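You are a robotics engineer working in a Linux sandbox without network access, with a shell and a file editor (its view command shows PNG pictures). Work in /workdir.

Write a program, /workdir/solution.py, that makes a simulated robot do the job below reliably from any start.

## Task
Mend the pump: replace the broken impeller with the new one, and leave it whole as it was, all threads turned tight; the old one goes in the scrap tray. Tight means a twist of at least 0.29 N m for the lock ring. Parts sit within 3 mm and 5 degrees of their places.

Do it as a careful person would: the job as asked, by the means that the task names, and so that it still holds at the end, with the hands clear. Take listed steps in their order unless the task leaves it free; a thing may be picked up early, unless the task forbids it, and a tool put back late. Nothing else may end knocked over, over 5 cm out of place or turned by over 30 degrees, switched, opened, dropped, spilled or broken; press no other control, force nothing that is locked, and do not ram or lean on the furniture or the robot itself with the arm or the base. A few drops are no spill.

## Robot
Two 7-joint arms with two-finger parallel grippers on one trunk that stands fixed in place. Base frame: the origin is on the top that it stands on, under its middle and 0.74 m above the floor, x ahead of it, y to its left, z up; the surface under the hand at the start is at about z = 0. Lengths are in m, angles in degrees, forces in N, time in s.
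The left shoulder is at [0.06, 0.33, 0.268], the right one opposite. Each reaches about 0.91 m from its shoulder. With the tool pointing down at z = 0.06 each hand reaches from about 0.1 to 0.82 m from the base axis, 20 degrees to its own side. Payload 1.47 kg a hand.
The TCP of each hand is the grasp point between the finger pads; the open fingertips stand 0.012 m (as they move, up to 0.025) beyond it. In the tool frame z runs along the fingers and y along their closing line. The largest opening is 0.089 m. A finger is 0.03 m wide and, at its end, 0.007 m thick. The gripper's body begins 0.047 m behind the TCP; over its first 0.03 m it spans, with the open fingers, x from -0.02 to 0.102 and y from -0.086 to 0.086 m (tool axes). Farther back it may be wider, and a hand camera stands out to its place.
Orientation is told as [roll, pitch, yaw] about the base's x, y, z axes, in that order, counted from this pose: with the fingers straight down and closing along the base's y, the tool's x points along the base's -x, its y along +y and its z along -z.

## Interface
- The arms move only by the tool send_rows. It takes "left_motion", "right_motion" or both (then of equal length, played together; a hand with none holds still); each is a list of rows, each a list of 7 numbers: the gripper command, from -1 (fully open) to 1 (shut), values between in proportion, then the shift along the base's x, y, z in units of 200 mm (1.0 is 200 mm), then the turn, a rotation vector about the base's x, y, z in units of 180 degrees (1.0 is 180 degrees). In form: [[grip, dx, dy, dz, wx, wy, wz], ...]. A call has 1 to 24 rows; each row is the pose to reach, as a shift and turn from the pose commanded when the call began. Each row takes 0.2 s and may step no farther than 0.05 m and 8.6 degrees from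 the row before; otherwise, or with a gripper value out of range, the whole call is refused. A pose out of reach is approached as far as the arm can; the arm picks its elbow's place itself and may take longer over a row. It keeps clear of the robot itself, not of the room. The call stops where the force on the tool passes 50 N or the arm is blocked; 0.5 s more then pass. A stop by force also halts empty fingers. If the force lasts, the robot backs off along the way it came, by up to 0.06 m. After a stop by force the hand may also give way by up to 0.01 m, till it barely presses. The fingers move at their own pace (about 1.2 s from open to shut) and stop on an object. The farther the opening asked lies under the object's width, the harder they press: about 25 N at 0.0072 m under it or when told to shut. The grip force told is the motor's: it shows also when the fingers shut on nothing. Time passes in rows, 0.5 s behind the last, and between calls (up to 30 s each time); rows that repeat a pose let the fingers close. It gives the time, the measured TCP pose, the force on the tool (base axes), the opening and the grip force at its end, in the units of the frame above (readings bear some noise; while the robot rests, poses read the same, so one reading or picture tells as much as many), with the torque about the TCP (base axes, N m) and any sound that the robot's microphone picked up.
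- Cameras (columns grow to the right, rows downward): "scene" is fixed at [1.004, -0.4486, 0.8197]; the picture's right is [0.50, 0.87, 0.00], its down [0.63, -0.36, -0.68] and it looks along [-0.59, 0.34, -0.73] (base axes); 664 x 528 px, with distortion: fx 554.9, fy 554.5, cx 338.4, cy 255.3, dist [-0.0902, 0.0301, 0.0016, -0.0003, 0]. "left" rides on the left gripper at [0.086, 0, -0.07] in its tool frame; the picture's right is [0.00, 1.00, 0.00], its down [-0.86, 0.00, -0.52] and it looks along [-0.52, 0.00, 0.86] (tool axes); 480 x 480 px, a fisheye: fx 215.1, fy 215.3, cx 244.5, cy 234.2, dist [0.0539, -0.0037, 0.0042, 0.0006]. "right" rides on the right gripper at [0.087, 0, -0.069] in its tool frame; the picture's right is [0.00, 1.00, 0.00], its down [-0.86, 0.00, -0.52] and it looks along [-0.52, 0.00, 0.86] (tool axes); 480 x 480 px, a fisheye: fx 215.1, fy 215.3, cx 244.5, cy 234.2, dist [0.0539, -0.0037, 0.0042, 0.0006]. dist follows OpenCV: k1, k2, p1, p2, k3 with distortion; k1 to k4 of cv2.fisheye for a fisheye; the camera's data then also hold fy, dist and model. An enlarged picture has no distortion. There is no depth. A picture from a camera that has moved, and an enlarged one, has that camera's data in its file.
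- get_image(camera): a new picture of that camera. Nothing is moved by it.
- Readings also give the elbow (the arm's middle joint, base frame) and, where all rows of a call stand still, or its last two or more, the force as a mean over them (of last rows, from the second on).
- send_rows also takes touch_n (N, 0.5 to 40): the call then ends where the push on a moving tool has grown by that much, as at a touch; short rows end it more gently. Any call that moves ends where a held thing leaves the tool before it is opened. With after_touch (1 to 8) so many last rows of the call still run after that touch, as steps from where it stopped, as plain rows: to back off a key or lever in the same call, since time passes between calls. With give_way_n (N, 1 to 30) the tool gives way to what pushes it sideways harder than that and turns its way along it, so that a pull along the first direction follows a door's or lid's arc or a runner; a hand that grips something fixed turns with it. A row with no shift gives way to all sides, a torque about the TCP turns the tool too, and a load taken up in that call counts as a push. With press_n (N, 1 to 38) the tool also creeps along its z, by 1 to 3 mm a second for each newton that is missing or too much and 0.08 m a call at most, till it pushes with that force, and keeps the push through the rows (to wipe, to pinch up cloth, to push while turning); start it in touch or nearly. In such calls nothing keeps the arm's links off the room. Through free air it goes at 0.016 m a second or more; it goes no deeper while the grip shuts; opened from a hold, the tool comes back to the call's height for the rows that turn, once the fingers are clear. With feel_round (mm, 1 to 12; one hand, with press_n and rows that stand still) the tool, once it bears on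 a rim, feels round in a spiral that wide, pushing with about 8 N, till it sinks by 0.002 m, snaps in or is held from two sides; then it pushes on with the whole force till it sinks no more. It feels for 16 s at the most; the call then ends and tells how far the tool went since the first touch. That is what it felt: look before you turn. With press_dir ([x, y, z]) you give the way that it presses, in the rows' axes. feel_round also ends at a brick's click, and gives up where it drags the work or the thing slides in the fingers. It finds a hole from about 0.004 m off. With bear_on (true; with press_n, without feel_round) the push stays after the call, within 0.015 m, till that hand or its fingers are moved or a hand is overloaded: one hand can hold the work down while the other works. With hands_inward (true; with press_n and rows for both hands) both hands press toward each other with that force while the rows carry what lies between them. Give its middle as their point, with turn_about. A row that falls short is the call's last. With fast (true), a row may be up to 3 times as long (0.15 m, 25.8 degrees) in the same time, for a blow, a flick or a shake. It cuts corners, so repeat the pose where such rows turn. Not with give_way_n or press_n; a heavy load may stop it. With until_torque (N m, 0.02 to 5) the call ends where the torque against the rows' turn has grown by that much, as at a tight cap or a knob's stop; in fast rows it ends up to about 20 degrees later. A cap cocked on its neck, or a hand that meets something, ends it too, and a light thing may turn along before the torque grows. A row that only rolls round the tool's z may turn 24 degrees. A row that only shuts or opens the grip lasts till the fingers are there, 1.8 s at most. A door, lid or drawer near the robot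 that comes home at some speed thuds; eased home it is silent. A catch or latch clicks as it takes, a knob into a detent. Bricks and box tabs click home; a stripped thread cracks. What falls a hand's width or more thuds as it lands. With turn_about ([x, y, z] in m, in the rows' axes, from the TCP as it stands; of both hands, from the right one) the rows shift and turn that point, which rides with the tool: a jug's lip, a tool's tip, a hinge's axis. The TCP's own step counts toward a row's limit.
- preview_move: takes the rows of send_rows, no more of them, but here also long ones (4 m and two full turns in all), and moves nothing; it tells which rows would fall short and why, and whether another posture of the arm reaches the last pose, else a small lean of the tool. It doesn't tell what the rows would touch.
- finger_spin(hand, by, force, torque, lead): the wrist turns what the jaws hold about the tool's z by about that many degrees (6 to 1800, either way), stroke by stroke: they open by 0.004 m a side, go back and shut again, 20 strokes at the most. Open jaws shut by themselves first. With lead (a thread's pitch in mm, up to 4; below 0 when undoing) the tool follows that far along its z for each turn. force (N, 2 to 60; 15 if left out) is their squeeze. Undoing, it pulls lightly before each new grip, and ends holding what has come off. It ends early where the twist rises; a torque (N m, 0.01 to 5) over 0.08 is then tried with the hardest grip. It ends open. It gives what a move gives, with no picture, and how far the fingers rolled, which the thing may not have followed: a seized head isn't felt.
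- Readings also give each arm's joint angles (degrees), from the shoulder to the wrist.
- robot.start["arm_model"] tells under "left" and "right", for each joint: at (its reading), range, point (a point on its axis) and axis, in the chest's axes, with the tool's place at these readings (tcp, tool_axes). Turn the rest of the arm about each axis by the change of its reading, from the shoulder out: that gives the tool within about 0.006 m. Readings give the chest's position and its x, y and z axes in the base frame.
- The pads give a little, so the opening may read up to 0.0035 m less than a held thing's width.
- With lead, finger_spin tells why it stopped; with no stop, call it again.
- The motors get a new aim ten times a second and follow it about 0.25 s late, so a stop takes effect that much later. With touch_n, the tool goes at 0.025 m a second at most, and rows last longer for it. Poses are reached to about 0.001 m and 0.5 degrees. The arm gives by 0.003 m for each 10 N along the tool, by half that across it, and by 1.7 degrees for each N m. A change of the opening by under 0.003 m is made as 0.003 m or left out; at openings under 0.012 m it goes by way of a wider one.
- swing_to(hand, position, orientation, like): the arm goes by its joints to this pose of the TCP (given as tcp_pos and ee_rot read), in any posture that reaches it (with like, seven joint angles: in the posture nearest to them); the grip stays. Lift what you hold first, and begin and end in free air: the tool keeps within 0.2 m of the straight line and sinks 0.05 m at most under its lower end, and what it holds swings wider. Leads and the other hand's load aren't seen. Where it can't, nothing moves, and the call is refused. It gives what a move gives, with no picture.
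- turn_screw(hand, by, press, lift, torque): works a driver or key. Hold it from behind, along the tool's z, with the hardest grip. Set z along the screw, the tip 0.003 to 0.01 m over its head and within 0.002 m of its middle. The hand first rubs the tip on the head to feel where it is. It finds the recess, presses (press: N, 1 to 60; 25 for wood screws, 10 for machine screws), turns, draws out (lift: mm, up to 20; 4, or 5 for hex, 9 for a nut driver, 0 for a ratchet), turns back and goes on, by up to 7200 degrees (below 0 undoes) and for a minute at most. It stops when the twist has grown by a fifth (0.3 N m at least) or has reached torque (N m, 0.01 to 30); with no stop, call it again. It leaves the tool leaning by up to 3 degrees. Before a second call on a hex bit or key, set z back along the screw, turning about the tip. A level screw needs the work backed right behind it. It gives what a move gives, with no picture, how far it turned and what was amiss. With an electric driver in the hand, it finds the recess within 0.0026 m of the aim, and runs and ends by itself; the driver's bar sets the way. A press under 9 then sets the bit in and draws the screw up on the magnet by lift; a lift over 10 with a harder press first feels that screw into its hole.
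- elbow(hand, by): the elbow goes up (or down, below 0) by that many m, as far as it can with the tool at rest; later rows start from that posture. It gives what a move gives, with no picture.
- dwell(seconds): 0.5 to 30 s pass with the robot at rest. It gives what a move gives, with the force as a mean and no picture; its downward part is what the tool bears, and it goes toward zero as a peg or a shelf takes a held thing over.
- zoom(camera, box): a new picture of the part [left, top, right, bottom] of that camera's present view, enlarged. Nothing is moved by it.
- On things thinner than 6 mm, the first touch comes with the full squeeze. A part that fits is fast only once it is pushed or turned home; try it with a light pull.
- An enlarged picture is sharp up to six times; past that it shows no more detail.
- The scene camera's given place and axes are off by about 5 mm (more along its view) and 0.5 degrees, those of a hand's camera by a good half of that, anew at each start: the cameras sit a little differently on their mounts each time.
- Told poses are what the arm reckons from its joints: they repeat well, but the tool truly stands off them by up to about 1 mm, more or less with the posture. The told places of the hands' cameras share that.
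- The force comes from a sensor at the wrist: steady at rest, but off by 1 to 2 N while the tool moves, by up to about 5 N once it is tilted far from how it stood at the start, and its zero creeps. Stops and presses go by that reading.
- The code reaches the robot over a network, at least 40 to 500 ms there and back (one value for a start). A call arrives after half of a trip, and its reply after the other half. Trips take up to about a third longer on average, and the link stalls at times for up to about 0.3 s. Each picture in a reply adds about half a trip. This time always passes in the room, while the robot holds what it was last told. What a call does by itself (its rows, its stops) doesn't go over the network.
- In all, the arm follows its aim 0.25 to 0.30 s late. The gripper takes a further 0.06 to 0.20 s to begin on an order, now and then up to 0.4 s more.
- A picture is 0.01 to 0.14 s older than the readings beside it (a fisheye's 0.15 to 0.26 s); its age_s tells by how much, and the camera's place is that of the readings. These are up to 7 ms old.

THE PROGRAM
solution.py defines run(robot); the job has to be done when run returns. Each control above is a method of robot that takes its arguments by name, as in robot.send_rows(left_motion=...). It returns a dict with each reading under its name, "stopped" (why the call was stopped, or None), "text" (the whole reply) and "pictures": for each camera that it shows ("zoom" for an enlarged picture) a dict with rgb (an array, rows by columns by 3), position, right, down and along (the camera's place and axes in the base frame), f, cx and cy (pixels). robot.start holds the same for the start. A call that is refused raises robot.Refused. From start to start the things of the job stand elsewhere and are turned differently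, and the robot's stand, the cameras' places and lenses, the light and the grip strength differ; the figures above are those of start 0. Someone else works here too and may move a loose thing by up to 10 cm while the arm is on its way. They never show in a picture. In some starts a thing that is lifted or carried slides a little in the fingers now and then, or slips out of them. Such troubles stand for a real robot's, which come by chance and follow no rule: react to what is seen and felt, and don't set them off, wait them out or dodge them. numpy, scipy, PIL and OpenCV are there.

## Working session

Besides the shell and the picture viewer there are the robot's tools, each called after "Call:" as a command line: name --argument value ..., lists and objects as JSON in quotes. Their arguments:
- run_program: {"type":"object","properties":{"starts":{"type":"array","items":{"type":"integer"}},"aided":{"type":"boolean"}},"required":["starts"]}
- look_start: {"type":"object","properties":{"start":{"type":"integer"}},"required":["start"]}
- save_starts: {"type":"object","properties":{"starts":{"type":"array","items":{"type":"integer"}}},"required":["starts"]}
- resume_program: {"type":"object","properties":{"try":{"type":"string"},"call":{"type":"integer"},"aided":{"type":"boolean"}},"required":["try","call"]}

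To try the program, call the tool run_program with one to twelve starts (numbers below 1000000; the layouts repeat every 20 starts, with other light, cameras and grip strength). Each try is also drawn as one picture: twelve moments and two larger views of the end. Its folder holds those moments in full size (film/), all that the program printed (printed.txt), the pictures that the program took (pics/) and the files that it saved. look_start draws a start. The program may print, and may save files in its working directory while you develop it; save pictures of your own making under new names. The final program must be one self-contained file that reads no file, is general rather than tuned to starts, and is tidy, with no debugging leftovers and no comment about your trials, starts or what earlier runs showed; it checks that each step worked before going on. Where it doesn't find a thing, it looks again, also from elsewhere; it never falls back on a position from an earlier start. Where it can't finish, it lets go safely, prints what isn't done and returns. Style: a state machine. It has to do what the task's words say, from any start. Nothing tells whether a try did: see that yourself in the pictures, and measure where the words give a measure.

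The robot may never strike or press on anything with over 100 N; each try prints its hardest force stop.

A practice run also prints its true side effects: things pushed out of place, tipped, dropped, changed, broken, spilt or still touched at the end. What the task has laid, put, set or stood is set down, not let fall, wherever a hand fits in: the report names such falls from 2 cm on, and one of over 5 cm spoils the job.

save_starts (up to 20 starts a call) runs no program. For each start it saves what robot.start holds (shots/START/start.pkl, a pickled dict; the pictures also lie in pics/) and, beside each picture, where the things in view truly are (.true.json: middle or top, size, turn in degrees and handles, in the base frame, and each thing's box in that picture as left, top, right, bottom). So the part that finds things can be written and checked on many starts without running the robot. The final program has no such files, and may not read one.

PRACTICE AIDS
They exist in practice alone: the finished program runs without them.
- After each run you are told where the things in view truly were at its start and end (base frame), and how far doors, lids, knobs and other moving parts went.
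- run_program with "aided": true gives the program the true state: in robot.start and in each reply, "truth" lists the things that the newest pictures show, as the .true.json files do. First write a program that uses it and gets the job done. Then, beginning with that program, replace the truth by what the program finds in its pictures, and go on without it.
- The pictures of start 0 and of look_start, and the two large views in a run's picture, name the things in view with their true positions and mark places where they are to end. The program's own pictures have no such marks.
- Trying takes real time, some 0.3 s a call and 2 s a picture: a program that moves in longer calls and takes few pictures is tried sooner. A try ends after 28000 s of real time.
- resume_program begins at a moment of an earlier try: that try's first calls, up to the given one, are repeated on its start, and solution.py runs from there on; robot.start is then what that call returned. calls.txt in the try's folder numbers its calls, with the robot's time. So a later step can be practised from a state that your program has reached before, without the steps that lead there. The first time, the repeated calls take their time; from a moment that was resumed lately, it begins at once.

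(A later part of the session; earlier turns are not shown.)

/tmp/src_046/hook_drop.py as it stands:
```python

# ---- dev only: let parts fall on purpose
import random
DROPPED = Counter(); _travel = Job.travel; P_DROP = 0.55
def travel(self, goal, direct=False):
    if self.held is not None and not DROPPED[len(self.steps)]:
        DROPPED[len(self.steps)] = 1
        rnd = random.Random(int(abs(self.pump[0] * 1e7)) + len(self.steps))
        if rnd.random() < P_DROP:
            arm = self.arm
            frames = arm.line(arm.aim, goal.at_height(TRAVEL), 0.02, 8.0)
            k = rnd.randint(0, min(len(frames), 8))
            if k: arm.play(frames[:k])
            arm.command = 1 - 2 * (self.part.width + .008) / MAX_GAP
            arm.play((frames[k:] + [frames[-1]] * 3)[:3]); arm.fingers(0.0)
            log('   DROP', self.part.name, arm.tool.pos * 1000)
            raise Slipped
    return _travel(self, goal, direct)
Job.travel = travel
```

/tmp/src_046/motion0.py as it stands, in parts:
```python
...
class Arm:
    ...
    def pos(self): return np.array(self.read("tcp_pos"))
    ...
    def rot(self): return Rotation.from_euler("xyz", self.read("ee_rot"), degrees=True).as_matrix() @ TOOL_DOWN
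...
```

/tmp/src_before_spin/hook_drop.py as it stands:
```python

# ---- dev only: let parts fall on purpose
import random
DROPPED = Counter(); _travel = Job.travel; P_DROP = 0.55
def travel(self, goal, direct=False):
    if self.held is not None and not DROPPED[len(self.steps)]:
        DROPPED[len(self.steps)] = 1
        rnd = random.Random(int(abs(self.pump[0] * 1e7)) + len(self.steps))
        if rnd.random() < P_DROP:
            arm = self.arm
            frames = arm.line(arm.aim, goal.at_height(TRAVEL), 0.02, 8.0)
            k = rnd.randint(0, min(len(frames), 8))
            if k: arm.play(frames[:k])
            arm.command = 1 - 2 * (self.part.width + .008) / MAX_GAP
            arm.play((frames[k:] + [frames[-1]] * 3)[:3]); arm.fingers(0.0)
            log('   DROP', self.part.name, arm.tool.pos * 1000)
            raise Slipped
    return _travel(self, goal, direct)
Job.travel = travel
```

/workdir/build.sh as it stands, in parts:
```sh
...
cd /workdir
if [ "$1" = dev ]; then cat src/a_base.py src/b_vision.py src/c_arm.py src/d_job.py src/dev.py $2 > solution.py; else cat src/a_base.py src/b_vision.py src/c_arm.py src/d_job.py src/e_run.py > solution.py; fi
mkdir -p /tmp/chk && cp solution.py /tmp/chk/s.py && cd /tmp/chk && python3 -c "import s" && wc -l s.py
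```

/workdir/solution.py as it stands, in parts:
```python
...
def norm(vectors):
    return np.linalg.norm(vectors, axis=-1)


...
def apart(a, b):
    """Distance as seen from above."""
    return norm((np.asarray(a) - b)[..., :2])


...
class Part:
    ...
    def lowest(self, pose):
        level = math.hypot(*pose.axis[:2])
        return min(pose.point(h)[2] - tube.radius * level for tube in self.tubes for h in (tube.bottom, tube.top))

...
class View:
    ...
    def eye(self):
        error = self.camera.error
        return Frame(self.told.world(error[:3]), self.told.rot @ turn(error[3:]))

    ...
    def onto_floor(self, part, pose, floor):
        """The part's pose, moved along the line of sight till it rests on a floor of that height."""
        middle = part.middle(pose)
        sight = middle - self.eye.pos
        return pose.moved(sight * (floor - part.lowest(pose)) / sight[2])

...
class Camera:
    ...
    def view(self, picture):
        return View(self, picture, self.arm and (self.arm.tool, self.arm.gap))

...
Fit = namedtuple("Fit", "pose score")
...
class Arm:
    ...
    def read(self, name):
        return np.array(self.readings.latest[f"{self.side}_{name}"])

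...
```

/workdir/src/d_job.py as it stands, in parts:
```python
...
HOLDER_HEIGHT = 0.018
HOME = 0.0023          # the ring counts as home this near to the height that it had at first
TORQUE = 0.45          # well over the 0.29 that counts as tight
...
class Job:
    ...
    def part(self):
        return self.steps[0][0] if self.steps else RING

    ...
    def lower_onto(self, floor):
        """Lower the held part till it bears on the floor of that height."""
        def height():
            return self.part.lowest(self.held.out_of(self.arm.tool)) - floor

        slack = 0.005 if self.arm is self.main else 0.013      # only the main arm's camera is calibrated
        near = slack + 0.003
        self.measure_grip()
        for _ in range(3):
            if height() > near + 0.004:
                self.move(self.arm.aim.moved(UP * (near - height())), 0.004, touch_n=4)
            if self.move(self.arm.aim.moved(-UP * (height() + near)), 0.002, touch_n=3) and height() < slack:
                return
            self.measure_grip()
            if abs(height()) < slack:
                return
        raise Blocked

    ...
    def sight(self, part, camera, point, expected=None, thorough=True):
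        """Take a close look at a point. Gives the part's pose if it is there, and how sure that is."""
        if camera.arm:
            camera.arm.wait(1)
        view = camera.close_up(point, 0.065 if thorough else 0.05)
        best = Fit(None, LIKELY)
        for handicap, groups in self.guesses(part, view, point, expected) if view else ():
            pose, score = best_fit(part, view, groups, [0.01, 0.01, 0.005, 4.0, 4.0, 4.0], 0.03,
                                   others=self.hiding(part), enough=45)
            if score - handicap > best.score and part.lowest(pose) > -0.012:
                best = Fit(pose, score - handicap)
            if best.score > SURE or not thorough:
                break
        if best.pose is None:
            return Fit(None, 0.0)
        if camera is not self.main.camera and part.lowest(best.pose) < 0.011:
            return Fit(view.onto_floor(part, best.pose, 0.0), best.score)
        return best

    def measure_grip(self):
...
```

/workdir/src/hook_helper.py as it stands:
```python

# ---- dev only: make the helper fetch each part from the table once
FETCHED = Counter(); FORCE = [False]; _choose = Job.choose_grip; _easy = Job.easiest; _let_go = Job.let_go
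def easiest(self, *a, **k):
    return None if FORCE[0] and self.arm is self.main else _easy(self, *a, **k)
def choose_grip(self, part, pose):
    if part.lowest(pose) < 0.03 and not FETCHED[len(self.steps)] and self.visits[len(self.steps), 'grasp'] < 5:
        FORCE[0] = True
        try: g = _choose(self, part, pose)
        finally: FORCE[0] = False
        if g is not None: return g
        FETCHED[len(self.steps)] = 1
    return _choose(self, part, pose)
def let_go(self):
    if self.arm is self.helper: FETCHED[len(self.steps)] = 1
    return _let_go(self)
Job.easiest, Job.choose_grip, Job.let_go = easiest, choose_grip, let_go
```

Call:
run_program --starts '[117,57,60,61,62,63,64,66,67,69]' --aided true

```text
start 117: the program ran to its end; ended at 1161 s after 673 calls; force stops 0; side effects: none; picture: runs/048_start117/film.png
truly, at the start (base frame, m): new impeller middle [0.079, -0.176, 0.035], turned -106.0 degrees; pump cover middle [0.225, 0.05, 0.108], turned -90.0 degrees; lock ring middle [0.225, 0.05, 0.089], turned -90.0 degrees; pump scrap top [0.225, 0.32, 0.004], turned -90.0 degrees; leaflet middle [0.594, 0.104, 0.133], turned -95.0 degrees; impeller holder middle [0.19, -0.14, 0.009], turned -90.0 degrees; scrap tray middle [0.225, 0.32, 0.015], turned -90.0 degrees
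truly, at the end (base frame, m): pump cover middle [0.225, 0.051, 0.108], turned -150.0 degrees; lock ring middle [0.225, 0.05, 0.089], turned -140.0 degrees; broken impeller middle [0.224, 0.308, 0.039], turned -159.0 degrees; pump scrap top [0.225, 0.32, 0.004], turned -90.0 degrees; impeller holder middle [0.19, -0.14, 0.009], turned -90.0 degrees; scrap tray middle [0.225, 0.32, 0.015], turned -90.0 degrees; leaflet middle [0.594, 0.104, 0.133], turned -95.0 degrees
The pump is mended; its lock ring was turned tight with 0.45 N m.
{'grasp': 13, 'set_down': 5, 'insert': 3, 'screw_on': 4, 'back_off': 4} MB 213 cpu 26

start 57: the program ran to its end; ended at 943 s after 581 calls; force stops 0; side effects: none; picture: runs/048_start57/film.png
truly, at the start (base frame, m): new impeller middle [0.079, -0.176, 0.035], turned -106.0 degrees; pump cover middle [0.225, 0.05, 0.108], turned -90.0 degrees; lock ring middle [0.225, 0.05, 0.089], turned -90.0 degrees; pump scrap top [0.225, 0.32, 0.004], turned -90.0 degrees; leaflet middle [0.594, 0.104, 0.133], turned -95.0 degrees; scrap tray middle [0.225, 0.32, 0.015], turned -90.0 degrees; impeller holder middle [0.19, -0.14, 0.009], turned -90.0 degrees
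truly, at the end (base frame, m): pump cover middle [0.225, 0.05, 0.108], turned -112.0 degrees; lock ring middle [0.225, 0.05, 0.089], turned -34.0 degrees; broken impeller middle [0.226, 0.308, 0.039], turned 22.0 degrees; pump scrap top [0.225, 0.32, 0.004], turned -90.0 degrees; impeller holder middle [0.19, -0.14, 0.009], turned -90.0 degrees; scrap tray middle [0.225, 0.32, 0.015], turned -90.0 degrees; leaflet middle [0.594, 0.104, 0.133], turned -95.0 degrees
The pump is mended; its lock ring was turned tight with 0.45 N m.
{'grasp': 9, 'set_down': 5, 'insert': 3, 'screw_on': 4} MB 208 cpu 26

start 60: the program ran to its end; ended at 1068 s after 598 calls; force stops 0; side effects: none; picture: runs/048_start60/film.png
truly, at the start (base frame, m): new impeller middle [0.673, -0.264, 0.035], turned -25.0 degrees; pump cover middle [0.55, -0.075, 0.108], turned 0.0 degrees; lock ring middle [0.55, -0.075, 0.089], turned 0.0 degrees; pump scrap top [0.28, -0.075, 0.004], turned 0.0 degrees; leaflet middle [0.534, 0.17, 0.133], turned 4.0 degrees; scrap tray middle [0.28, -0.075, 0.015], turned 0.0 degrees
truly, at the end (base frame, m): pump cover middle [0.55, -0.076, 0.108], turned -22.0 degrees; lock ring middle [0.55, -0.075, 0.089], turned 158.0 degrees; broken impeller middle [0.289, -0.071, 0.039], turned -69.0 degrees; pump scrap top [0.28, -0.075, 0.004], turned 0.0 degrees; leaflet middle [0.534, 0.17, 0.133], turned 4.0 degrees; impeller holder middle [0.623, -0.22, 0.009], turned -15.0 degrees; scrap tray middle [0.28, -0.075, 0.015], turned 0.0 degrees
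The pump is mended; its lock ring was turned tight with 0.45 N m.
{'grasp': 8, 'set_down': 4, 'insert': 3, 'screw_on': 4} MB 211 cpu 20

start 61: the program ran to its end; ended at 902 s after 644 calls; force stops 0; side effects: none; picture: runs/048_start61/film.png
truly, at the start (base frame, m): new impeller middle [0.38, -0.03, 0.035], turned 90.0 degrees; pump cover middle [0.45, 0.075, 0.108], turned 180.0 degrees; lock ring middle [0.45, 0.075, 0.089], turned 180.0 degrees; pump scrap top [0.72, 0.075, 0.004], turned 180.0 degrees; leaflet middle [0.59, -0.211, 0.133], turned 173.0 degrees; impeller holder middle [0.26, 0.11, 0.009], turned 180.0 degrees
truly, at the end (base frame, m): pump cover middle [0.45, 0.075, 0.108], turned -98.0 degrees; lock ring middle [0.45, 0.075, 0.089], turned -125.0 degrees; broken impeller middle [0.718, 0.07, 0.039], turned -79.0 degrees; pump scrap top [0.72, 0.075, 0.004], turned 180.0 degrees; impeller holder middle [0.26, 0.11, 0.009], turned 180.0 degrees; leaflet middle [0.59, -0.211, 0.133], turned 173.0 degrees; scrap tray middle [0.72, 0.075, 0.015], turned 180.0 degrees
The pump is mended; its lock ring was turned tight with 0.45 N m.
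{'grasp': 9, 'set_down': 5, 'insert': 3, 'screw_on': 4} MB 213 cpu 17

start 62: the program ran to its end; ended at 891 s after 597 calls; force stops 0; side effects: none; picture: runs/048_start62/film.png
truly, at the start (base frame, m): new impeller middle [0.153, -0.068, 0.035], turned 30.0 degrees; pump cover middle [0.275, 0.05, 0.108], turned -90.0 degrees; lock ring middle [0.275, 0.05, 0.089], turned -90.0 degrees; broken impeller middle [0.275, 0.05, 0.075], turned -90.0 degrees; pump scrap top [0.275, 0.32, 0.004], turned -90.0 degrees; leaflet middle [0.607, 0.079, 0.133], turned -101.0 degrees; scrap tray middle [0.275, 0.32, 0.015], turned -90.0 degrees
truly, at the end (base frame, m): pump cover middle [0.275, 0.05, 0.108], turned -95.0 degrees; lock ring middle [0.275, 0.05, 0.089], turned 1.0 degrees; broken impeller middle [0.278, 0.311, 0.039], turned -133.0 degrees; pump scrap top [0.275, 0.32, 0.004], turned -90.0 degrees; impeller holder middle [0.147, -0.135, 0.009], turned -119.0 degrees; leaflet middle [0.607, 0.079, 0.133], turned -101.0 degrees; scrap tray middle [0.275, 0.32, 0.015], turned -90.0 degrees
The pump is mended; its lock ring was turned tight with 0.45 N m.
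{'grasp': 9, 'set_down': 5, 'insert': 3, 'screw_on': 4} MB 212 cpu 17

start 63: the program ran to its end; ended at 987 s after 610 calls; force stops 0; side effects: none; picture: runs/048_start63/film.png
truly, at the start (base frame, m): new impeller middle [0.34, 0.059, 0.035], turned 92.0 degrees; pump cover middle [0.275, 0.15, 0.108], turned -90.0 degrees; lock ring middle [0.275, 0.15, 0.089], turned -90.0 degrees; broken impeller middle [0.275, 0.15, 0.075], turned -90.0 degrees; pump scrap top [0.275, 0.42, 0.004], turned -90.0 degrees; leaflet middle [0.54, 0.147, 0.133], turned -75.0 degrees; scrap tray middle [0.275, 0.42, 0.015], turned -90.0 degrees; impeller holder middle [0.24, -0.04, 0.009], turned -90.0 degrees
truly, at the end (base frame, m): new impeller middle [0.275, 0.15, 0.075], turned 97.0 degrees; pump cover middle [0.275, 0.151, 0.108], turned -90.0 degrees; lock ring middle [0.275, 0.15, 0.089], turned -4.0 degrees; broken impeller middle [0.281, 0.412, 0.039], turned 30.0 degrees; pump scrap top [0.275, 0.42, 0.004], turned -90.0 degrees; leaflet middle [0.54, 0.147, 0.133], turned -75.0 degrees; impeller holder middle [0.24, -0.04, 0.009], turned -90.0 degrees; scrap tray middle [0.275, 0.42, 0.015], turned -90.0 degrees
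The pump is mended; its lock ring was turned tight with 0.45 N m.
{'grasp': 10, 'set_down': 5, 'insert': 3, 'screw_on': 4, 'back_off': 1} MB 209 cpu 23

start 64: the program ran to its end; ended at 909 s after 626 calls; force stops 0; side effects: none; picture: runs/048_start64/film.png
truly, at the start (base frame, m): new impeller middle [0.121, -0.143, 0.035], turned 158.0 degrees; pump cover middle [0.225, 0.0, 0.108], turned -90.0 degrees; lock ring middle [0.225, 0.0, 0.089], turned -90.0 degrees; pump scrap top [0.225, 0.27, 0.004], turned -90.0 degrees; leaflet middle [0.539, 0.013, 0.133], turned -108.0 degrees; scrap tray middle [0.225, 0.27, 0.015], turned -90.0 degrees; impeller holder middle [0.19, -0.19, 0.009], turned -90.0 degrees
truly, at the end (base frame, m): pump cover middle [0.225, 0.0, 0.108], turned -116.0 degrees; lock ring middle [0.225, 0.0, 0.089], turned 2.0 degrees; broken impeller middle [0.228, 0.262, 0.039], turned 36.0 degrees; pump scrap top [0.225, 0.27, 0.004], turned -90.0 degrees; impeller holder middle [0.19, -0.19, 0.009], turned -90.0 degrees; leaflet middle [0.539, 0.013, 0.133], turned -108.0 degrees; scrap tray middle [0.225, 0.27, 0.015], turned -90.0 degrees
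The new impeller slipped out of the fingers.
The pump is mended; its lock ring was turned tight with 0.45 N m.
{'grasp': 10, 'set_down': 5, 'insert': 3, 'screw_on': 4, 'recover': 1, 'back_off': 1} MB 213 cpu 18

start 66: the program ran to its end; ended at 826 s after 622 calls; force stops 0; side effects: none; picture: runs/048_start66/film.png
truly, at the start (base frame, m): new impeller middle [0.661, -0.285, 0.035], turned 0.0 degrees; pump cover middle [0.55, -0.075, 0.108], turned 0.0 degrees; lock ring middle [0.55, -0.075, 0.089], turned 0.0 degrees; pump scrap top [0.28, -0.075, 0.004], turned 0.0 degrees; scrap tray middle [0.28, -0.075, 0.015], turned 0.0 degrees; leaflet middle [0.652, 0.295, 0.133], turned 20.0 degrees
truly, at the end (base frame, m): pump cover middle [0.55, -0.075, 0.108], turned -28.0 degrees; lock ring middle [0.55, -0.075, 0.089], turned 98.0 degrees; broken impeller middle [0.289, -0.067, 0.039], turned -39.0 degrees; pump scrap top [0.28, -0.075, 0.004], turned 0.0 degrees; impeller holder middle [0.74, -0.11, 0.009], turned 0.0 degrees; scrap tray middle [0.28, -0.075, 0.015], turned 0.0 degrees
The pump is mended; its lock ring was turned tight with 0.45 N m.
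{'grasp': 9, 'set_down': 4, 'insert': 3, 'screw_on': 4, 'back_off': 1} MB 216 cpu 21

start 67: the program ran to its end; ended at 912 s after 623 calls; force stops 0; side effects: none; picture: runs/048_start67/film.png
truly, at the start (base frame, m): new impeller middle [0.486, 0.115, 0.039], turned 131.0 degrees; pump cover middle [0.55, 0.075, 0.108], turned 180.0 degrees; lock ring middle [0.55, 0.075, 0.089], turned 180.0 degrees; pump scrap top [0.82, 0.075, 0.004], turned 180.0 degrees; impeller holder middle [0.36, 0.11, 0.009], turned 180.0 degrees
truly, at the end (base frame, m): pump cover middle [0.55, 0.075, 0.108], turned 176.0 degrees; lock ring middle [0.55, 0.075, 0.089], turned -52.0 degrees; broken impeller middle [0.818, 0.077, 0.039], turned 99.0 degrees; pump scrap top [0.82, 0.075, 0.004], turned 180.0 degrees; impeller holder middle [0.36, 0.11, 0.009], turned 180.0 degrees; leaflet middle [0.667, -0.222, 0.133], turned -175.0 degrees; scrap tray middle [0.82, 0.075, 0.015], turned 180.0 degrees
The pump is mended; its lock ring was turned tight with 0.45 N m.
{'grasp': 9, 'set_down': 5, 'insert': 3, 'screw_on': 4} MB 218 cpu 24

start 69: the program ran to its end; ended at 933 s after 615 calls; force stops 0; side effects: none; picture: runs/048_start69/film.png
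truly, at the start (base frame, m): new impeller middle [0.439, -0.04, 0.035], turned -122.0 degrees; pump cover middle [0.55, -0.075, 0.108], turned 0.0 degrees; lock ring middle [0.55, -0.075, 0.089], turned 0.0 degrees; pump scrap top [0.28, -0.075, 0.004], turned 0.0 degrees; scrap tray middle [0.28, -0.075, 0.015], turned 0.0 degrees; leaflet middle [0.677, 0.205, 0.133], turned -14.0 degrees
truly, at the end (base frame, m): pump cover middle [0.55, -0.075, 0.108], turned -26.0 degrees; lock ring middle [0.55, -0.075, 0.089], turned 43.0 degrees; broken impeller middle [0.29, -0.072, 0.039], turned 21.0 degrees; pump scrap top [0.28, -0.075, 0.004], turned 0.0 degrees; impeller holder middle [0.74, -0.11, 0.009], turned 0.0 degrees; leaflet middle [0.677, 0.205, 0.133], turned -14.0 degrees; scrap tray middle [0.28, -0.075, 0.015], turned 0.0 degrees
The pump is mended; its lock ring was turned tight with 0.45 N m.
{'grasp': 9, 'set_down': 5, 'insert': 3, 'screw_on': 4} MB 210 cpu 17
```

```bash
cd /workdir; python3 brief.py 048_start117 048_start57 048_start60 048_start63 048_start64 048_start66 | cut -c1-170; grep -h "EXC" runs/048_*/log.txt | sort | uniq -c
```

```text
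== 048_start117
 survey measure_pump UNWIND take_stock
   85 [6] #10 lock sc0.97 [224, 49, 88] t0/0 e2: l(0,0,0,0,0) set_down
  270 [5] #14 cover sc0.88 [224, 48, 110] t0/0 e3: l(0,0,0,0,0) set_down
  331 [4] #18 broken sc0.94 [224, 49, 73] t0/0 e3: l(0,30,0,0,0) scrap
  397 [3] #22 new sc0.76 [85, -176, 43] t1/0 e10: r(0,0,22,0,0) set_down
  473 [3] #27 new sc0.82 [410, -49, 39] t1/0 e6: l(0,0,0,0,0) insert
  570 [2] #33 cover sc0.89 [309, -79, 26] t0/0 e3: r(0,0,0,0,0)
  614 [2] #36 cover sc0.85 [312, -75, 31] t0/0 e9: r(0,30,0,0,0)
  646 [2] #38 cover sc0.86 [311, -74, 31] t0/0 e9: r(0,-30,0,0,0)
  678 [2] #40 cover sc0.88 [313, -77, 31] t0/0 e9: r(0,-60,0,0,0)
  710 [2] #42 cover sc0.85 [314, -79, 31] t0/0 e9: l(0,60,-22,0,0) set_down
  789 [2] #47 cover sc0.95 [360, -70, 25] t0/0 e4: l(0,0,0,0,0) insert
  864 [1] #53 lock sc0.93 [359, 49, 7] t1/0 e4: r(0,0,0,0,0) set_down
  938 [1] #58 lock sc0.96 [359, 51, 15] t0/0 e6: l(0,30,0,0,0) insert feel tighten check finish
== 048_start57
 survey measure_pump UNWIND take_stock
   74 [6] #10 lock sc0.98 [223, 49, 88] t1/0 e2: l(0,0,0,0,0) set_down
  232 [5] #14 cover sc0.89 [223, 47, 110] t0/0 e2: l(0,0,0,0,0) set_down
  288 [4] #18 broken sc0.93 [223, 49, 73] t0/0 e3: l(0,30,0,0,0) scrap
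  351 [3] #22 new sc0.70 [74, -176, 34] t0/0 e5: r(0,0,0,0,0) set_down
  428 [3] #27 new sc0.90 [412, -50, 28] t0/0 e7: l(0,0,0,0,0) insert UNWIND
  518 [2] #33 cover sc0.87 [309, -80, 25] t0/0 e3: r(0,0,0,0,0) set_down
  580 [2] #38 cover sc0.86 [298, -91, 18] t0/0 e5: l(0,30,0,0,0) insert
  667 [1] #44 lock sc0.94 [359, 48, 6] t1/0 e5: r(0,0,0,0,0) set_down
  740 [1] #49 lock sc0.98 [360, 51, 2] t0/0 e9: l(0,30,0,0,0) insert feel tighten check finish
== 048_start60
 survey measure_pump UNWIND take_stock
   93 [6] #10 lock sc0.98 [550, -76, 88] t0/0 e1: r(0,0,0,0,0) set_down
  283 [5] #14 cover sc0.89 [552, -76, 110] t0/0 e2: r(0,0,0,0,0) set_down
  353 [4] #18 broken sc0.88 [550, -76, 73] t0/0 e2: r(0,30,0,0,0) scrap
  430 [3] #22 new sc0.94 [673, -264, 34] t0/0 e1: lNone r(0,-30,0,0,0) insert
  552 [2] #28 cover sc0.88 [499, -279, 25] t0/0 e2: l(0,0,-22,0,0) set_down
  644 [2] #33 cover sc0.94 [430, -11, 22] t0/0 e3: r(0,0,0,0,0) insert
  743 [1] #39 lock sc0.93 [431, -181, 7] t1/0 e4: l(0,0,0,0,0) set_down
  832 [1] #44 lock sc0.97 [430, -12, 6] t0/0 e6: r(0,-30,0,0,0) insert tighten check finish
== 048_start63
 survey measure_pump UNWIND take_stock
   76 [6] #10 lock sc0.98 [274, 150, 88] t1/0 e1: l(0,0,0,0,0) set_down
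  230 [5] #14 cover sc0.88 [276, 150, 111] t0/0 e3: l(0,0,0,0,0) set_down
  280 [4] #18 broken sc0.91 [275, 150, 74] t0/0 e1: l(0,-30,0,0,0) scrap
  336 [3] #22 new sc0.96 [340, 60, 35] t0/0 e1: r(0,0,0,0,0) set_down
  405 [3] #27 new sc0.97 [310, -169, 34] t0/0 e2: l(0,0,0,0,0) insert
  493 [2] #33 cover sc0.88 [158, 60, 26] t0/0 e3: r(0,0,0,0,0)
  551 [2] #37 cover sc0.90 [100, 9, 25] t0/0 e3: r(0,-30,22,0,0) set_down
  620 [2] #42 cover sc0.95 [380, 50, 24] t0/0 e2: l(0,0,0,0,0) insert
  704 [1] #48 lock sc0.91 [360, -58, 6] t1/0 e5: r(0,0,0,0,0) set_down
  779 [1] #53 lock sc0.97 [349, 9, 8] t0/0 e4: l(0,0,0,0,0) insert feel tighten check finish
== 048_start64
 survey measure_pump UNWIND take_stock
   63 [6] #10 lock sc0.98 [226, 3, 87] t1/0 e3: l(0,0,0,0,0) set_down
  202 [5] #14 cover sc0.87 [227, 3, 110] t0/0 e3: l(0,0,0,0,0) set_down
  251 [4] #18 broken sc0.90 [226, 3, 73] t0/0 e3: l(0,30,0,0,0) scrap HIGH
  313 [3] #22 new sc0.85 [123, -141, 35] t1/0 e3: UNWIND r(0,0,0,0,0) SLIP
  369 [3] #25 new sc0.94 [117, -140, 34] t0/0 e4: r(0,30,0,0,0) set_down
  434 [3] #30 new sc0.94 [300, -169, 33] t0/0 e4: l(0,0,0,0,0) insert
  514 [2] #36 cover sc0.89 [340, -49, 25] t0/0 e3: r(0,0,0,0,0) set_down
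  580 [2] #41 cover sc0.87 [301, -140, 24] t0/0 e4: l(0,0,0,0,0) insert
  658 [1] #47 lock sc0.91 [359, 64, 4] t2/0 e8: r(0,0,0,0,0) set_down
  726 [1] #52 lock sc0.96 [361, 60, 6] t0/0 e5: l(0,-30,0,0,0) insert tighten check finish
== 048_start66
 survey measure_pump UNWIND take_stock
   69 [6] #10 lock sc0.97 [549, -74, 88] t1/0 e2: r(0,0,0,0,0) set_down
  205 [5] #14 cover sc0.86 [549, -72, 110] t0/0 e3: r(0,0,0,0,0) set_down
  255 [4] #18 broken sc0.94 [548, -74, 74] t0/0 e2: r(0,30,0,0,0) scrap
  310 [3] #22 new sc0.88 [661, -283, 35] t1/0 e2: lNone r(0,0,0,0,0) insert
  385 [2] #28 cover sc0.88 [480, 50, 25] t0/0 e3: l(0,30,0,0,0)
  422 [2] #31 cover sc0.86 [486, 50, 30] t0/0 e8: l(0,60,0,0,0) set_down
  488 [2] #36 cover sc0.85 [480, 50, 30] t0/0 e9: r(0,0,0,0,0) insert
  566 [1] #42 lock sc0.90 [548, -208, 5] t2/0 e6: l(0,30,-22,0,0) set_down
  637 [1] #47 lock sc0.89 [480, 50, 14] t2/0 e4: r(0,-30,0,0,0) insert feel tighten check finish
      1    EXC Slipped  ['lift:1006', 'move:1183']
```

```bash
cd /workdir && awk '/ 5[5-9][0-9]\.[0-9] LOCATE/{f=1} f' runs/048_start117/log.txt | grep -v preview | cut -c1-200 | head -42; echo ======; awk '/ 3[7-9][0-9]\.[0-9] LOCATE/{f=1} f' runs/048_start66/log.txt | grep -v preview | cut -c1-200 | head -22;  echo ======; awk '/ 4[89][0-9]\.[0-9] LOCATE/{f=1} f' runs/048_start63/log.txt | grep -v preview | cut -c1-200 | head -22
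```

```text
 562.2 LOCATE [3] left tcp [225.   47.9 190.6] tw 0 gap 0.0307 j [76, -27, -15, 148, -8, 58, 7] ey 0.42
    fit#32 new impeller left n1 sc 0.89 mid [223.7  48.6  74. ] tilt 0.5 ERR [-1.3 -0.4 -1. ] ttilt 0 (0.1s)
 563.3 LOCATE [2] left tcp [225.   47.8 190.3] tw 0 gap 0.0307 j [76, -26, -15, 148, -8, 58, 7] ey 0.42
    fit#33 cover left n1 sc 0.89 mid [309.1 -79.4  25.5] tilt 0.1 ERR [-0.9 -1.4  2.5] ttilt 0 (0.2s)
 570.2 GRASP [2] left tcp [309.9 -80.2 329.3] tw -0 gap 0.0307 j [75, 0, -16, 100, 0, 80, -1] ey 0.28
    easiest 0 (0.0, np.float64(0.0)) first 0.0 max 8.0
    choose_grip right (0, 0, 0, 0, 0)
    fit#34 cover right n1 sc 0.92 mid [312.6 -75.7  30.4] tilt 0.3 ERR [2.6 2.3 7.4] ttilt 0 (0.1s)
    fit#35 cover right n1 sc 0.41 mid [311.8 -76.6  27.8] tilt 3.8 ERR [1.8 1.4 4.8] ttilt 0 (0.1s)
 609.0 BACK_OFF [2] right tcp [309.2 -79.   46.2] tw -0 gap 0.0428 j [12, 0, 34, 153, 0, 28, 1] ey -0.29
 612.8 LOCATE [2] right tcp [308.9 -79.  190. ] tw -0 gap 0.0428 j [12, -23, 31, 143, 14, 58, -11] ey -0.32
    fit#36 cover right n1 sc 0.85 mid [312.2 -75.3  31.1] tilt 0.3 ERR [2.2 2.7 8.1] ttilt 0 (0.1s)
 613.9 GRASP [2] right tcp [308.9 -79.  189.7] tw -0 gap 0.0428 j [12, -23, 31, 143, 14, 58, -11] ey -0.32
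    easiest 1 (np.float64(4.1), np.float64(0.0)) first 0.0 max 9.0
    choose_grip right (0, 30, 0, 0, 0)
    fit#37 cover right n1 sc 0.40 mid [311.1 -75.3  28. ] tilt 4.8 ERR [1.1 2.7 5. ] ttilt 0 (0.1s)
 641.0 BACK_OFF [2] right tcp [310.5 -78.   80.2] tw 30 gap 0.0428 j [20, -7, 25, 151, 5, 35, -34] ey -0.30
 644.7 LOCATE [2] right tcp [310.6 -78.1 189.8] tw 30 gap 0.0428 j [22, -21, 22, 143, 9, 57, -38] ey -0.33
    fit#38 cover right n1 sc 0.86 mid [310.7 -74.4  31.2] tilt 0.3 ERR [0.7 3.6 8.2] ttilt 0 (0.3s)
 645.7 GRASP [2] right tcp [310.5 -78.1 189.5] tw 30 gap 0.0428 j [22, -21, 22, 143, 9, 57, -38] ey -0.33
    easiest 2 (np.float64(8.1), np.float64(0.0)) first 0.0 max 9.0
    choose_grip right (0, -30, 0, 0, 0)
    fit#39 cover right n1 sc 0.39 mid [313.2 -76.9  28.2] tilt 4.9 ERR [3.2 1.1 5.2] ttilt 0 (0.1s)
 673.1 BACK_OFF [2] right tcp [309.6 -77.2  80. ] tw -30 gap 0.0428 j [7, -8, 40, 151, 8, 35, 24] ey -0.30
 676.8 LOCATE [2] right tcp [309.3 -77.2 190.1] tw -30 gap 0.0428 j [8, -24, 35, 143, 16, 58, 17] ey -0.31
    fit#40 cover right n1 sc 0.88 mid [313.2 -76.9  31.4] tilt 0.3 ERR [3.2 1.1 8.4] ttilt 0 (0.2s)
 677.9 GRASP [2] right tcp [309.4 -77.2 189.8] tw -30 gap 0.0428 j [8, -24, 35, 143, 16, 58, 17] ey -0.31
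    easiest 4 (np.float64(12.2), np.float64(0.0)) first 0.0 max 8.8
    choose_grip right (0, -60, 0, 0, 0)
    fit#41 cover right n1 sc 0.40 mid [312.6 -78.9  27.8] tilt 4.6 ERR [ 2.6 -0.9  4.8] ttilt 0 (0.1s)
 705.4 BACK_OFF [2] right tcp [310.7 -77.2  80.3] tw -60 gap 0.0428 j [-4, -9, 51, 151, 12, 36, 51] ey -0.29
 709.1 LOCATE [2] right tcp [311.1 -77.5 190.1] tw -60 gap 0.0428 j [1, -26, 41, 142, 19, 59, 44] ey -0.30
    fit#42 cover right n1 sc 0.85 mid [313.5 -78.6  31.3] tilt 0.2 ERR [ 3.5 -0.6  8.3] ttilt 0 (0.1s)
 710.2 GRASP [2] right tcp [311.1 -77.6 189.9] tw -60 gap 0.0428 j [1, -26, 41, 142, 19, 59, 44] ey -0.30
    easiest 12 (np.float64(15.34), np.float64(0.0)) first 0.0 max 5.2
    choose_grip left (0, 60, -22, 0, 0)
    fit#43 cover left n1 sc 0.86 mid [310.1 -80.   24.6] tilt 0.5 ERR [ 0.1 -2.   1.6] ttilt 0 (0.2s)
    fit#44 cover left n1 sc 0.92 mid [310.1 -79.7  24.5] tilt 0.6 ERR [ 0.1 -1.7  1.5] ttilt 0 (0.1s)
 759.8 LIFT [2] left tcp [309.9 -80.3  46.9] tw 60 gap 0.0248 j [57, 17, 6, 132, -47, 30, 105] ey 0.21
 766.0 INSPECT [2] left tcp [310.1 -79.9 189.8] tw 60 gap 0.0248 j [55, -1, 11, 128, -28, 47, 86] ey 0.28 held [-17.1  -0.5  42. ] ang -22.7
    fit#45 cover left n1 sc 0.94 mid [310.2 -80.7 166.8] tilt 0.4 ERR [-0.8 -1.7  1.8] ttilt 0 (0.1s)
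    measure_grip True [-17.4   0.8  42.2] -22.7
======
 378.8 LOCATE [3] right tcp [550.5 -73.4 190.4] tw -0 gap 0.0309 j [16, 19, 14, 100, -4, 63, 3] ey -0.28
    fit#27 new impeller right n1 sc 0.90 mid [549.3 -73.9  75.1] tilt 0.8 ERR [-0.7  1.1  0.1] ttilt 0 (0.1s)
 379.6 LOCATE [2] right tcp [550.6 -73.5 190.1] tw -0 gap 0.0309 j [16, 19, 14, 100, -4, 63, 3] ey -0.28
    fit#28 cover right n1 sc 0.88 mid [479.7  50.3  25.3] tilt 0.3 ERR [-1.3  1.3  2.3] ttilt 0 (0.2s)
 384.6 GRASP [2] right tcp [480.3  50.  329.8] tw 0 gap 0.0309 j [26, 19, 21, 77, -7, 85, 4] ey -0.25
    easiest 1 (0.1, np.float64(0.0)) first 0.2 max 13.1
    choose_grip left (0, 30, 0, 0, 0)
    fit#29 cover left n1 sc 0.92 mid [485.5  50.   29.1] tilt 0.2 ERR [4.5 1.  6.1] ttilt 0 (0.2s)
    fit#30 cover left n1 sc 0.42 mid [484.3  50.   26.3] tilt 3.7 ERR [3.3 1.  3.3] ttilt 0 (0.1s)
 417.8 BACK_OFF [2] left tcp [481.   50.   46.1] tw 30 gap 0.0428 j [17, 24, 17, 120, -11, 38, 38] ey 0.27
 420.9 LOCATE [2] left tcp [481.1  50.5 190.4] tw 30 gap 0.0428 j [15, 9, 20, 112, -4, 59, 32] ey 0.29
    fit#31 cover left n1 sc 0.86 mid [486.   49.6  29.8] tilt 0.3 ERR [5.  0.6 6.8] ttilt 0 (0.1s)
 421.8 GRASP [2] left tcp [481.1  50.5 190.1] tw 30 gap 0.0428 j [15, 9, 20, 112, -4, 59, 32] ey 0.29
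    easiest 3 (np.float64(4.2), np.float64(0.0)) first 0.28 max 13.8
    choose_grip left (0, 60, 0, 0, 0)
    fit#32 cover left n1 sc 0.93 mid [484.4  52.1  29.2] tilt 0.2 ERR [3.4 3.1 6.2] ttilt 0 (0.2s)
    fit#33 cover left n1 sc 0.55 mid [482.7  51.1  28.1] tilt 1.4 ERR [1.7 2.1 5.1] ttilt 0 (0.1s)
 462.7 LIFT [2] left tcp [479.8  50.4  46.3] tw 60 gap 0.0248 j [5, 26, 30, 120, -20, 39, 74] ey 0.29
 467.9 INSPECT [2] left tcp [480.2  50.8 190.5] tw 60 gap 0.0248 j [1, 10, 35, 113, -7, 58, 64] ey 0.30 held [-2.2  0.7 45.9] ang -1.4
    fit#34 cover left n1 sc 0.42 mid [479.7  51.3 165.7] tilt 0.2 ERR [-0.3  1.3 -1.3] ttilt 0 (0.1s)
    fit#34 cover left n25 sc 0.93 mid [483.4  53.4 173. ] tilt 0.3 ERR [3.4 3.4 6. ] ttilt 0 (0.8s)
    measure_grip True [ 4.  -1.1 40.2] -0.3
======
 486.1 LOCATE [3] left tcp [274.9 149.9 190.3] tw -0 gap 0.0309 j [36, -36, 3, 155, 2, 62, -2] ey 0.41
    fit#32 new impeller left n1 sc 0.90 mid [274.7 150.9  74.5] tilt 1.0 ERR [-0.3  0.9 -0.5] ttilt 0 (0.2s)
 487.1 LOCATE [2] left tcp [274.9 149.8 190.2] tw -0 gap 0.0309 j [36, -36, 3, 155, 2, 62, -2] ey 0.41
    fit#33 cover left n1 sc 0.88 mid [158.5  59.7  25.5] tilt 0.1 ERR [-0.5 -0.3  2.5] ttilt 0 (0.1s)
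 493.4 GRASP [2] left tcp [159.2  59.5 330.1] tw -0 gap 0.0309 j [51, -39, 13, 133, 8, 85, -9] ey 0.43
    easiest 0 (0.0, np.float64(0.03)) first 0.03 max 85.7
    choose_grip right (0, 0, 0, 0, 0)
    fit#34 cover right n1 sc 0.00 none truth [0.1, 0.008, 0.023] 0 (0.1s)
 520.3 BACK_OFF [2] right tcp [158.5  60.3  82.1] tw 0 gap 0.0428 j [51, 2, 25, 142, -2, 36, 1] ey -0.27
 523.5 LOCATE [2] right tcp [158.7  60.6 190.2] tw 0 gap 0.0428 j [50, -11, 24, 134, 5, 56, -4] ey -0.32
    fit#35 cover right n1 sc 0.00 none truth [0.1, 0.008, 0.023] 0 (0.1s)
    fit#35 cover right n49 sc 0.00 none truth [0.1, 0.008, 0.023] 0 (0.4s)
    fit#35 cover right n265 sc 0.00 none truth [0.1, 0.008, 0.023] 0 (2.2s)
    fit#36 cover left n1 sc 0.00 none truth [0.1, 0.008, 0.023] 0 (0.1s)
    fit#36 cover left n49 sc 0.00 none truth [0.1, 0.008, 0.023] 0 (0.4s)
    fit#36 cover left n265 sc 0.00 none truth [0.1, 0.008, 0.023] 0 (2.0s)
    fit#37 cover left n1 sc 0.90 mid [100.3   9.2  25.3] tilt 0.1 ERR [0.3 1.2 2.3] ttilt 0 (0.1s)
 550.7 GRASP [2] left tcp [158.7  59.5 329.8] tw -0 gap 0.0309 j [53, -39, 12, 133, 7, 85, -9] ey 0.44
    easiest 20 (3.24, np.float64(0.04)) first 10.32 max 153.3
    choose_grip right (0, -30, 22, 0, 0)
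    fit#38 cover right n1 sc 0.92 mid [100.8   7.   24.1] tilt 0.5 ERR [ 0.8 -1.   1.1] ttilt 0 (0.1s)
    fit#39 cover right n1 sc 0.87 mid [101.    7.2  24.2] tilt 0.5 ERR [ 1.  -0.8  1.2] ttilt 0 (0.1s)
```

```bash
cd /workdir && python3 - <<'EOF'
p='src/d_job.py'
s=open(p).read()
def sub(a,b):
    global s
    assert s.count(a)==1,a
    s=s.replace(a,b)
sub('''            if score - handicap > best.score and part.lowest(pose) > -0.012:
''','''            if score - handicap > best.score and part.lowest(pose) > -CAMERA_ERROR:
''')
sub('''        if camera is not self.main.camera and part.lowest(best.pose) < 0.011:
            return Fit(view.onto_floor(part, best.pose, 0.0), best.score)
        return best
''','''        if camera is self.main.camera or part.lowest(best.pose) > CAMERA_ERROR:
            return best
        # The other cameras aren't calibrated; from near by, a part on the table shows their error along the view.
        resting = view.onto_floor(part, best.pose, 0.0)
        if apart(view.eye.pos, point) < 0.3 and view.eye.pos[2] < 0.3:
            camera.error[2] += (resting.foot - best.pose.foot) @ view.told.rot[:, 2]
        return Fit(resting, best.score)
'''.replace("apart(view.eye.pos, point) < 0.3 and view.eye.pos[2] < 0.3","norm(view.eye.pos - point) < 0.3"))
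sub('''        slack = 0.005 if self.arm is self.main else 0.013      # only the main arm's camera is calibrated
''','''        slack = 0.005 if self.arm is self.main else CAMERA_ERROR
''')
sub('''HOME = 0.0023 ''','''CAMERA_ERROR = 0.013   # how far off in height a hand's camera sees things at worst, unless it is calibrated
HOME = 0.0023 ''')
open(p,'w').write(s)
EOF
cat src/hook_helper.py src/hook_drop.py > /tmp/hook_both.py
./build.sh dev src/hook_helper.py; grep -n "CAMERA_ERROR" solution.py; awk 'length>120' src/d_job.py
```

```text
1702 s.py
816:CAMERA_ERROR = 0.013   # how far off in height a hand's camera sees things at worst, unless it is calibrated
1272:        slack = 0.005 if self.arm is self.main else CAMERA_ERROR
1544:            if score - handicap > best.score and part.lowest(pose) > -CAMERA_ERROR:
1550:        if camera is self.main.camera or part.lowest(best.pose) > CAMERA_ERROR:
```

Call:
run_program --starts '[117,57,66,77,97,70,71,72]' --aided true

```text
start 117: the program ran to its end; ended at 1070 s after 615 calls; force stops 0; side effects: none; picture: runs/049_start117/film.png
truly, at the start (base frame, m): new impeller middle [0.079, -0.176, 0.035], turned -106.0 degrees; pump cover middle [0.225, 0.05, 0.108], turned -90.0 degrees; lock ring middle [0.225, 0.05, 0.089], turned -90.0 degrees; pump scrap top [0.225, 0.32, 0.004], turned -90.0 degrees; leaflet middle [0.594, 0.104, 0.133], turned -95.0 degrees; impeller holder middle [0.19, -0.14, 0.009], turned -90.0 degrees; scrap tray middle [0.225, 0.32, 0.015], turned -90.0 degrees
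truly, at the end (base frame, m): pump cover middle [0.225, 0.051, 0.108], turned -113.0 degrees; lock ring middle [0.225, 0.05, 0.089], turned 0.0 degrees; broken impeller middle [0.223, 0.31, 0.039], turned 22.0 degrees; pump scrap top [0.225, 0.32, 0.004], turned -90.0 degrees; impeller holder middle [0.19, -0.14, 0.009], turned -90.0 degrees; scrap tray middle [0.225, 0.32, 0.015], turned -90.0 degrees; leaflet middle [0.594, 0.104, 0.133], turned -95.0 degrees
The pump is mended; its lock ring was turned tight with 0.45 N m.
{'grasp': 10, 'set_down': 5, 'insert': 3, 'screw_on': 4, 'back_off': 1} MB 211 cpu 32

start 57: the program ran to its end; ended at 950 s after 601 calls; force stops 0; side effects: none; picture: runs/049_start57/film.png
truly, at the start (base frame, m): new impeller middle [0.079, -0.176, 0.035], turned -106.0 degrees; pump cover middle [0.225, 0.05, 0.108], turned -90.0 degrees; lock ring middle [0.225, 0.05, 0.089], turned -90.0 degrees; pump scrap top [0.225, 0.32, 0.004], turned -90.0 degrees; leaflet middle [0.594, 0.104, 0.133], turned -95.0 degrees; scrap tray middle [0.225, 0.32, 0.015], turned -90.0 degrees; impeller holder middle [0.19, -0.14, 0.009], turned -90.0 degrees
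truly, at the end (base frame, m): pump cover middle [0.225, 0.05, 0.108], turned -112.0 degrees; lock ring middle [0.225, 0.05, 0.089], turned -37.0 degrees; broken impeller middle [0.227, 0.309, 0.039], turned 22.0 degrees; pump scrap top [0.225, 0.32, 0.004], turned -90.0 degrees; impeller holder middle [0.19, -0.14, 0.009], turned -90.0 degrees; scrap tray middle [0.225, 0.32, 0.015], turned -90.0 degrees; leaflet middle [0.594, 0.104, 0.133], turned -95.0 degrees
The pump is mended; its lock ring was turned tight with 0.45 N m.
{'grasp': 9, 'set_down': 5, 'insert': 3, 'screw_on': 4} MB 211 cpu 24

start 66: the program ran to its end; ended at 805 s after 603 calls; force stops 0; side effects: none; picture: runs/049_start66/film.png
truly, at the start (base frame, m): new impeller middle [0.661, -0.285, 0.035], turned 0.0 degrees; pump cover middle [0.55, -0.075, 0.108], turned 0.0 degrees; lock ring middle [0.55, -0.075, 0.089], turned 0.0 degrees; pump scrap top [0.28, -0.075, 0.004], turned 0.0 degrees; scrap tray middle [0.28, -0.075, 0.015], turned 0.0 degrees; leaflet middle [0.652, 0.295, 0.133], turned 20.0 degrees
truly, at the end (base frame, m): pump cover middle [0.55, -0.075, 0.108], turned -4.0 degrees; lock ring middle [0.55, -0.075, 0.089], turned 93.0 degrees; broken impeller middle [0.288, -0.07, 0.039], turned 81.0 degrees; pump scrap top [0.28, -0.075, 0.004], turned 0.0 degrees; impeller holder middle [0.74, -0.11, 0.009], turned 0.0 degrees; scrap tray middle [0.28, -0.075, 0.015], turned 0.0 degrees
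The pump is mended; its lock ring was turned tight with 0.45 N m.
{'grasp': 8, 'set_down': 4, 'insert': 3, 'screw_on': 4} MB 211 cpu 26

start 77: the program ran to its end; ended at 957 s after 585 calls; force stops 0; side effects: none; picture: runs/049_start77/film.png
truly, at the start (base frame, m): new impeller middle [0.079, -0.176, 0.035], turned -106.0 degrees; pump cover middle [0.225, 0.05, 0.108], turned -90.0 degrees; lock ring middle [0.225, 0.05, 0.089], turned -90.0 degrees; pump scrap top [0.225, 0.32, 0.004], turned -90.0 degrees; leaflet middle [0.594, 0.104, 0.133], turned -95.0 degrees; scrap tray middle [0.225, 0.32, 0.015], turned -90.0 degrees; impeller holder middle [0.19, -0.14, 0.009], turned -90.0 degrees
truly, at the end (base frame, m): pump cover middle [0.225, 0.05, 0.108], turned -104.0 degrees; lock ring middle [0.225, 0.05, 0.089], turned -49.0 degrees; broken impeller middle [0.228, 0.31, 0.039], turned -127.0 degrees; pump scrap top [0.225, 0.32, 0.004], turned -90.0 degrees; impeller holder middle [0.19, -0.14, 0.009], turned -90.0 degrees; scrap tray middle [0.225, 0.32, 0.015], turned -90.0 degrees; leaflet middle [0.594, 0.104, 0.133], turned -95.0 degrees
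The pump is mended; its lock ring was turned tight with 0.45 N m.
{'grasp': 9, 'set_down': 5, 'insert': 3, 'screw_on': 4} MB 218 cpu 24

start 97: the program ran to its end; ended at 947 s after 613 calls; force stops 0; side effects: none; picture: runs/049_start97/film.png
truly, at the start (base frame, m): new impeller middle [0.079, -0.176, 0.035], turned -106.0 degrees; pump cover middle [0.225, 0.05, 0.108], turned -90.0 degrees; lock ring middle [0.225, 0.05, 0.089], turned -90.0 degrees; pump scrap top [0.225, 0.32, 0.004], turned -90.0 degrees; scrap tray middle [0.225, 0.32, 0.015], turned -90.0 degrees; leaflet middle [0.594, 0.104, 0.133], turned -95.0 degrees; impeller holder middle [0.19, -0.14, 0.009], turned -90.0 degrees
truly, at the end (base frame, m): pump cover middle [0.225, 0.05, 0.108], turned -109.0 degrees; lock ring middle [0.225, 0.05, 0.089], turned 29.0 degrees; broken impeller middle [0.229, 0.31, 0.039], turned -157.0 degrees; pump scrap top [0.225, 0.32, 0.004], turned -90.0 degrees; impeller holder middle [0.19, -0.14, 0.009], turned -90.0 degrees; scrap tray middle [0.225, 0.32, 0.015], turned -90.0 degrees; leaflet middle [0.594, 0.104, 0.133], turned -95.0 degrees
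The pump is mended; its lock ring was turned tight with 0.45 N m.
{'grasp': 10, 'set_down': 5, 'insert': 3, 'screw_on': 4, 'back_off': 1} MB 214 cpu 31

start 70: the program ran to its end; ended at 940 s after 591 calls; force stops 0; side effects: none; picture: runs/049_start70/film.png
truly, at the start (base frame, m): new impeller middle [0.148, 0.019, 0.035], turned -154.0 degrees; pump cover middle [0.275, 0.1, 0.108], turned -90.0 degrees; lock ring middle [0.275, 0.1, 0.089], turned -90.0 degrees; broken impeller middle [0.275, 0.1, 0.075], turned -90.0 degrees; pump scrap top [0.275, 0.37, 0.004], turned -90.0 degrees; leaflet middle [0.504, -0.019, 0.133], turned -96.0 degrees; scrap tray middle [0.275, 0.37, 0.015], turned -90.0 degrees; impeller holder middle [0.24, -0.09, 0.009], turned -90.0 degrees
truly, at the end (base frame, m): new impeller middle [0.275, 0.1, 0.075], turned -154.0 degrees; pump cover middle [0.275, 0.1, 0.108], turned -87.0 degrees; lock ring middle [0.275, 0.1, 0.089], turned 21.0 degrees; broken impeller middle [0.277, 0.361, 0.039], turned -65.0 degrees; pump scrap top [0.275, 0.37, 0.004], turned -90.0 degrees; leaflet middle [0.504, -0.019, 0.133], turned -96.0 degrees; impeller holder middle [0.24, -0.09, 0.009], turned -90.0 degrees; scrap tray middle [0.275, 0.37, 0.015], turned -90.0 degrees
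The pump is mended; its lock ring was turned tight with 0.45 N m.
{'grasp': 9, 'set_down': 5, 'insert': 3, 'screw_on': 4} MB 208 cpu 18

start 71: the program ran to its end; ended at 977 s after 600 calls; force stops 0; side effects: none; picture: runs/049_start71/film.png
truly, at the start (base frame, m): new impeller middle [0.195, -0.051, 0.035], turned 154.0 degrees; pump cover middle [0.225, 0.05, 0.108], turned -90.0 degrees; lock ring middle [0.225, 0.05, 0.089], turned -90.0 degrees; broken impeller middle [0.225, 0.05, 0.075], turned -90.0 degrees; pump scrap top [0.225, 0.32, 0.004], turned -90.0 degrees; leaflet middle [0.543, 0.108, 0.133], turned -89.0 degrees; scrap tray middle [0.225, 0.32, 0.015], turned -90.0 degrees; impeller holder middle [0.19, -0.14, 0.009], turned -90.0 degrees
truly, at the end (base frame, m): new impeller middle [0.225, 0.05, 0.075], turned 137.0 degrees; pump cover middle [0.225, 0.051, 0.108], turned -94.0 degrees; lock ring middle [0.225, 0.05, 0.089], turned 17.0 degrees; broken impeller middle [0.224, 0.313, 0.039], turned -126.0 degrees; pump scrap top [0.225, 0.32, 0.004], turned -90.0 degrees; impeller holder middle [0.19, -0.14, 0.009], turned -90.0 degrees; leaflet middle [0.543, 0.108, 0.133], turned -89.0 degrees; scrap tray middle [0.225, 0.32, 0.015], turned -90.0 degrees
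The pump is mended; its lock ring was turned tight with 0.45 N m.
{'grasp': 9, 'set_down': 5, 'insert': 3, 'screw_on': 4} MB 207 cpu 23

start 72: the program ran to its end; ended at 974 s after 598 calls; force stops 0; side effects: none; picture: runs/049_start72/film.png
truly, at the start (base frame, m): new impeller middle [0.66, 0.002, 0.035], turned -161.0 degrees; pump cover middle [0.55, -0.075, 0.108], turned 0.0 degrees; lock ring middle [0.55, -0.075, 0.089], turned 0.0 degrees; pump scrap top [0.28, -0.075, 0.004], turned 0.0 degrees; leaflet middle [0.513, 0.177, 0.133], turned 12.0 degrees; scrap tray middle [0.28, -0.075, 0.015], turned 0.0 degrees
truly, at the end (base frame, m): pump cover middle [0.55, -0.075, 0.108], turned -67.0 degrees; lock ring middle [0.55, -0.075, 0.089], turned -85.0 degrees; broken impeller middle [0.292, -0.073, 0.039], turned -129.0 degrees; pump scrap top [0.28, -0.075, 0.004], turned 0.0 degrees; leaflet middle [0.513, 0.177, 0.133], turned 12.0 degrees; impeller holder middle [0.74, -0.11, 0.009], turned 0.0 degrees; scrap tray middle [0.28, -0.075, 0.015], turned 0.0 degrees
The pump is mended; its lock ring was turned tight with 0.45 N m.
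{'grasp': 9, 'set_down': 5, 'insert': 3, 'screw_on': 4} MB 211 cpu 18
```

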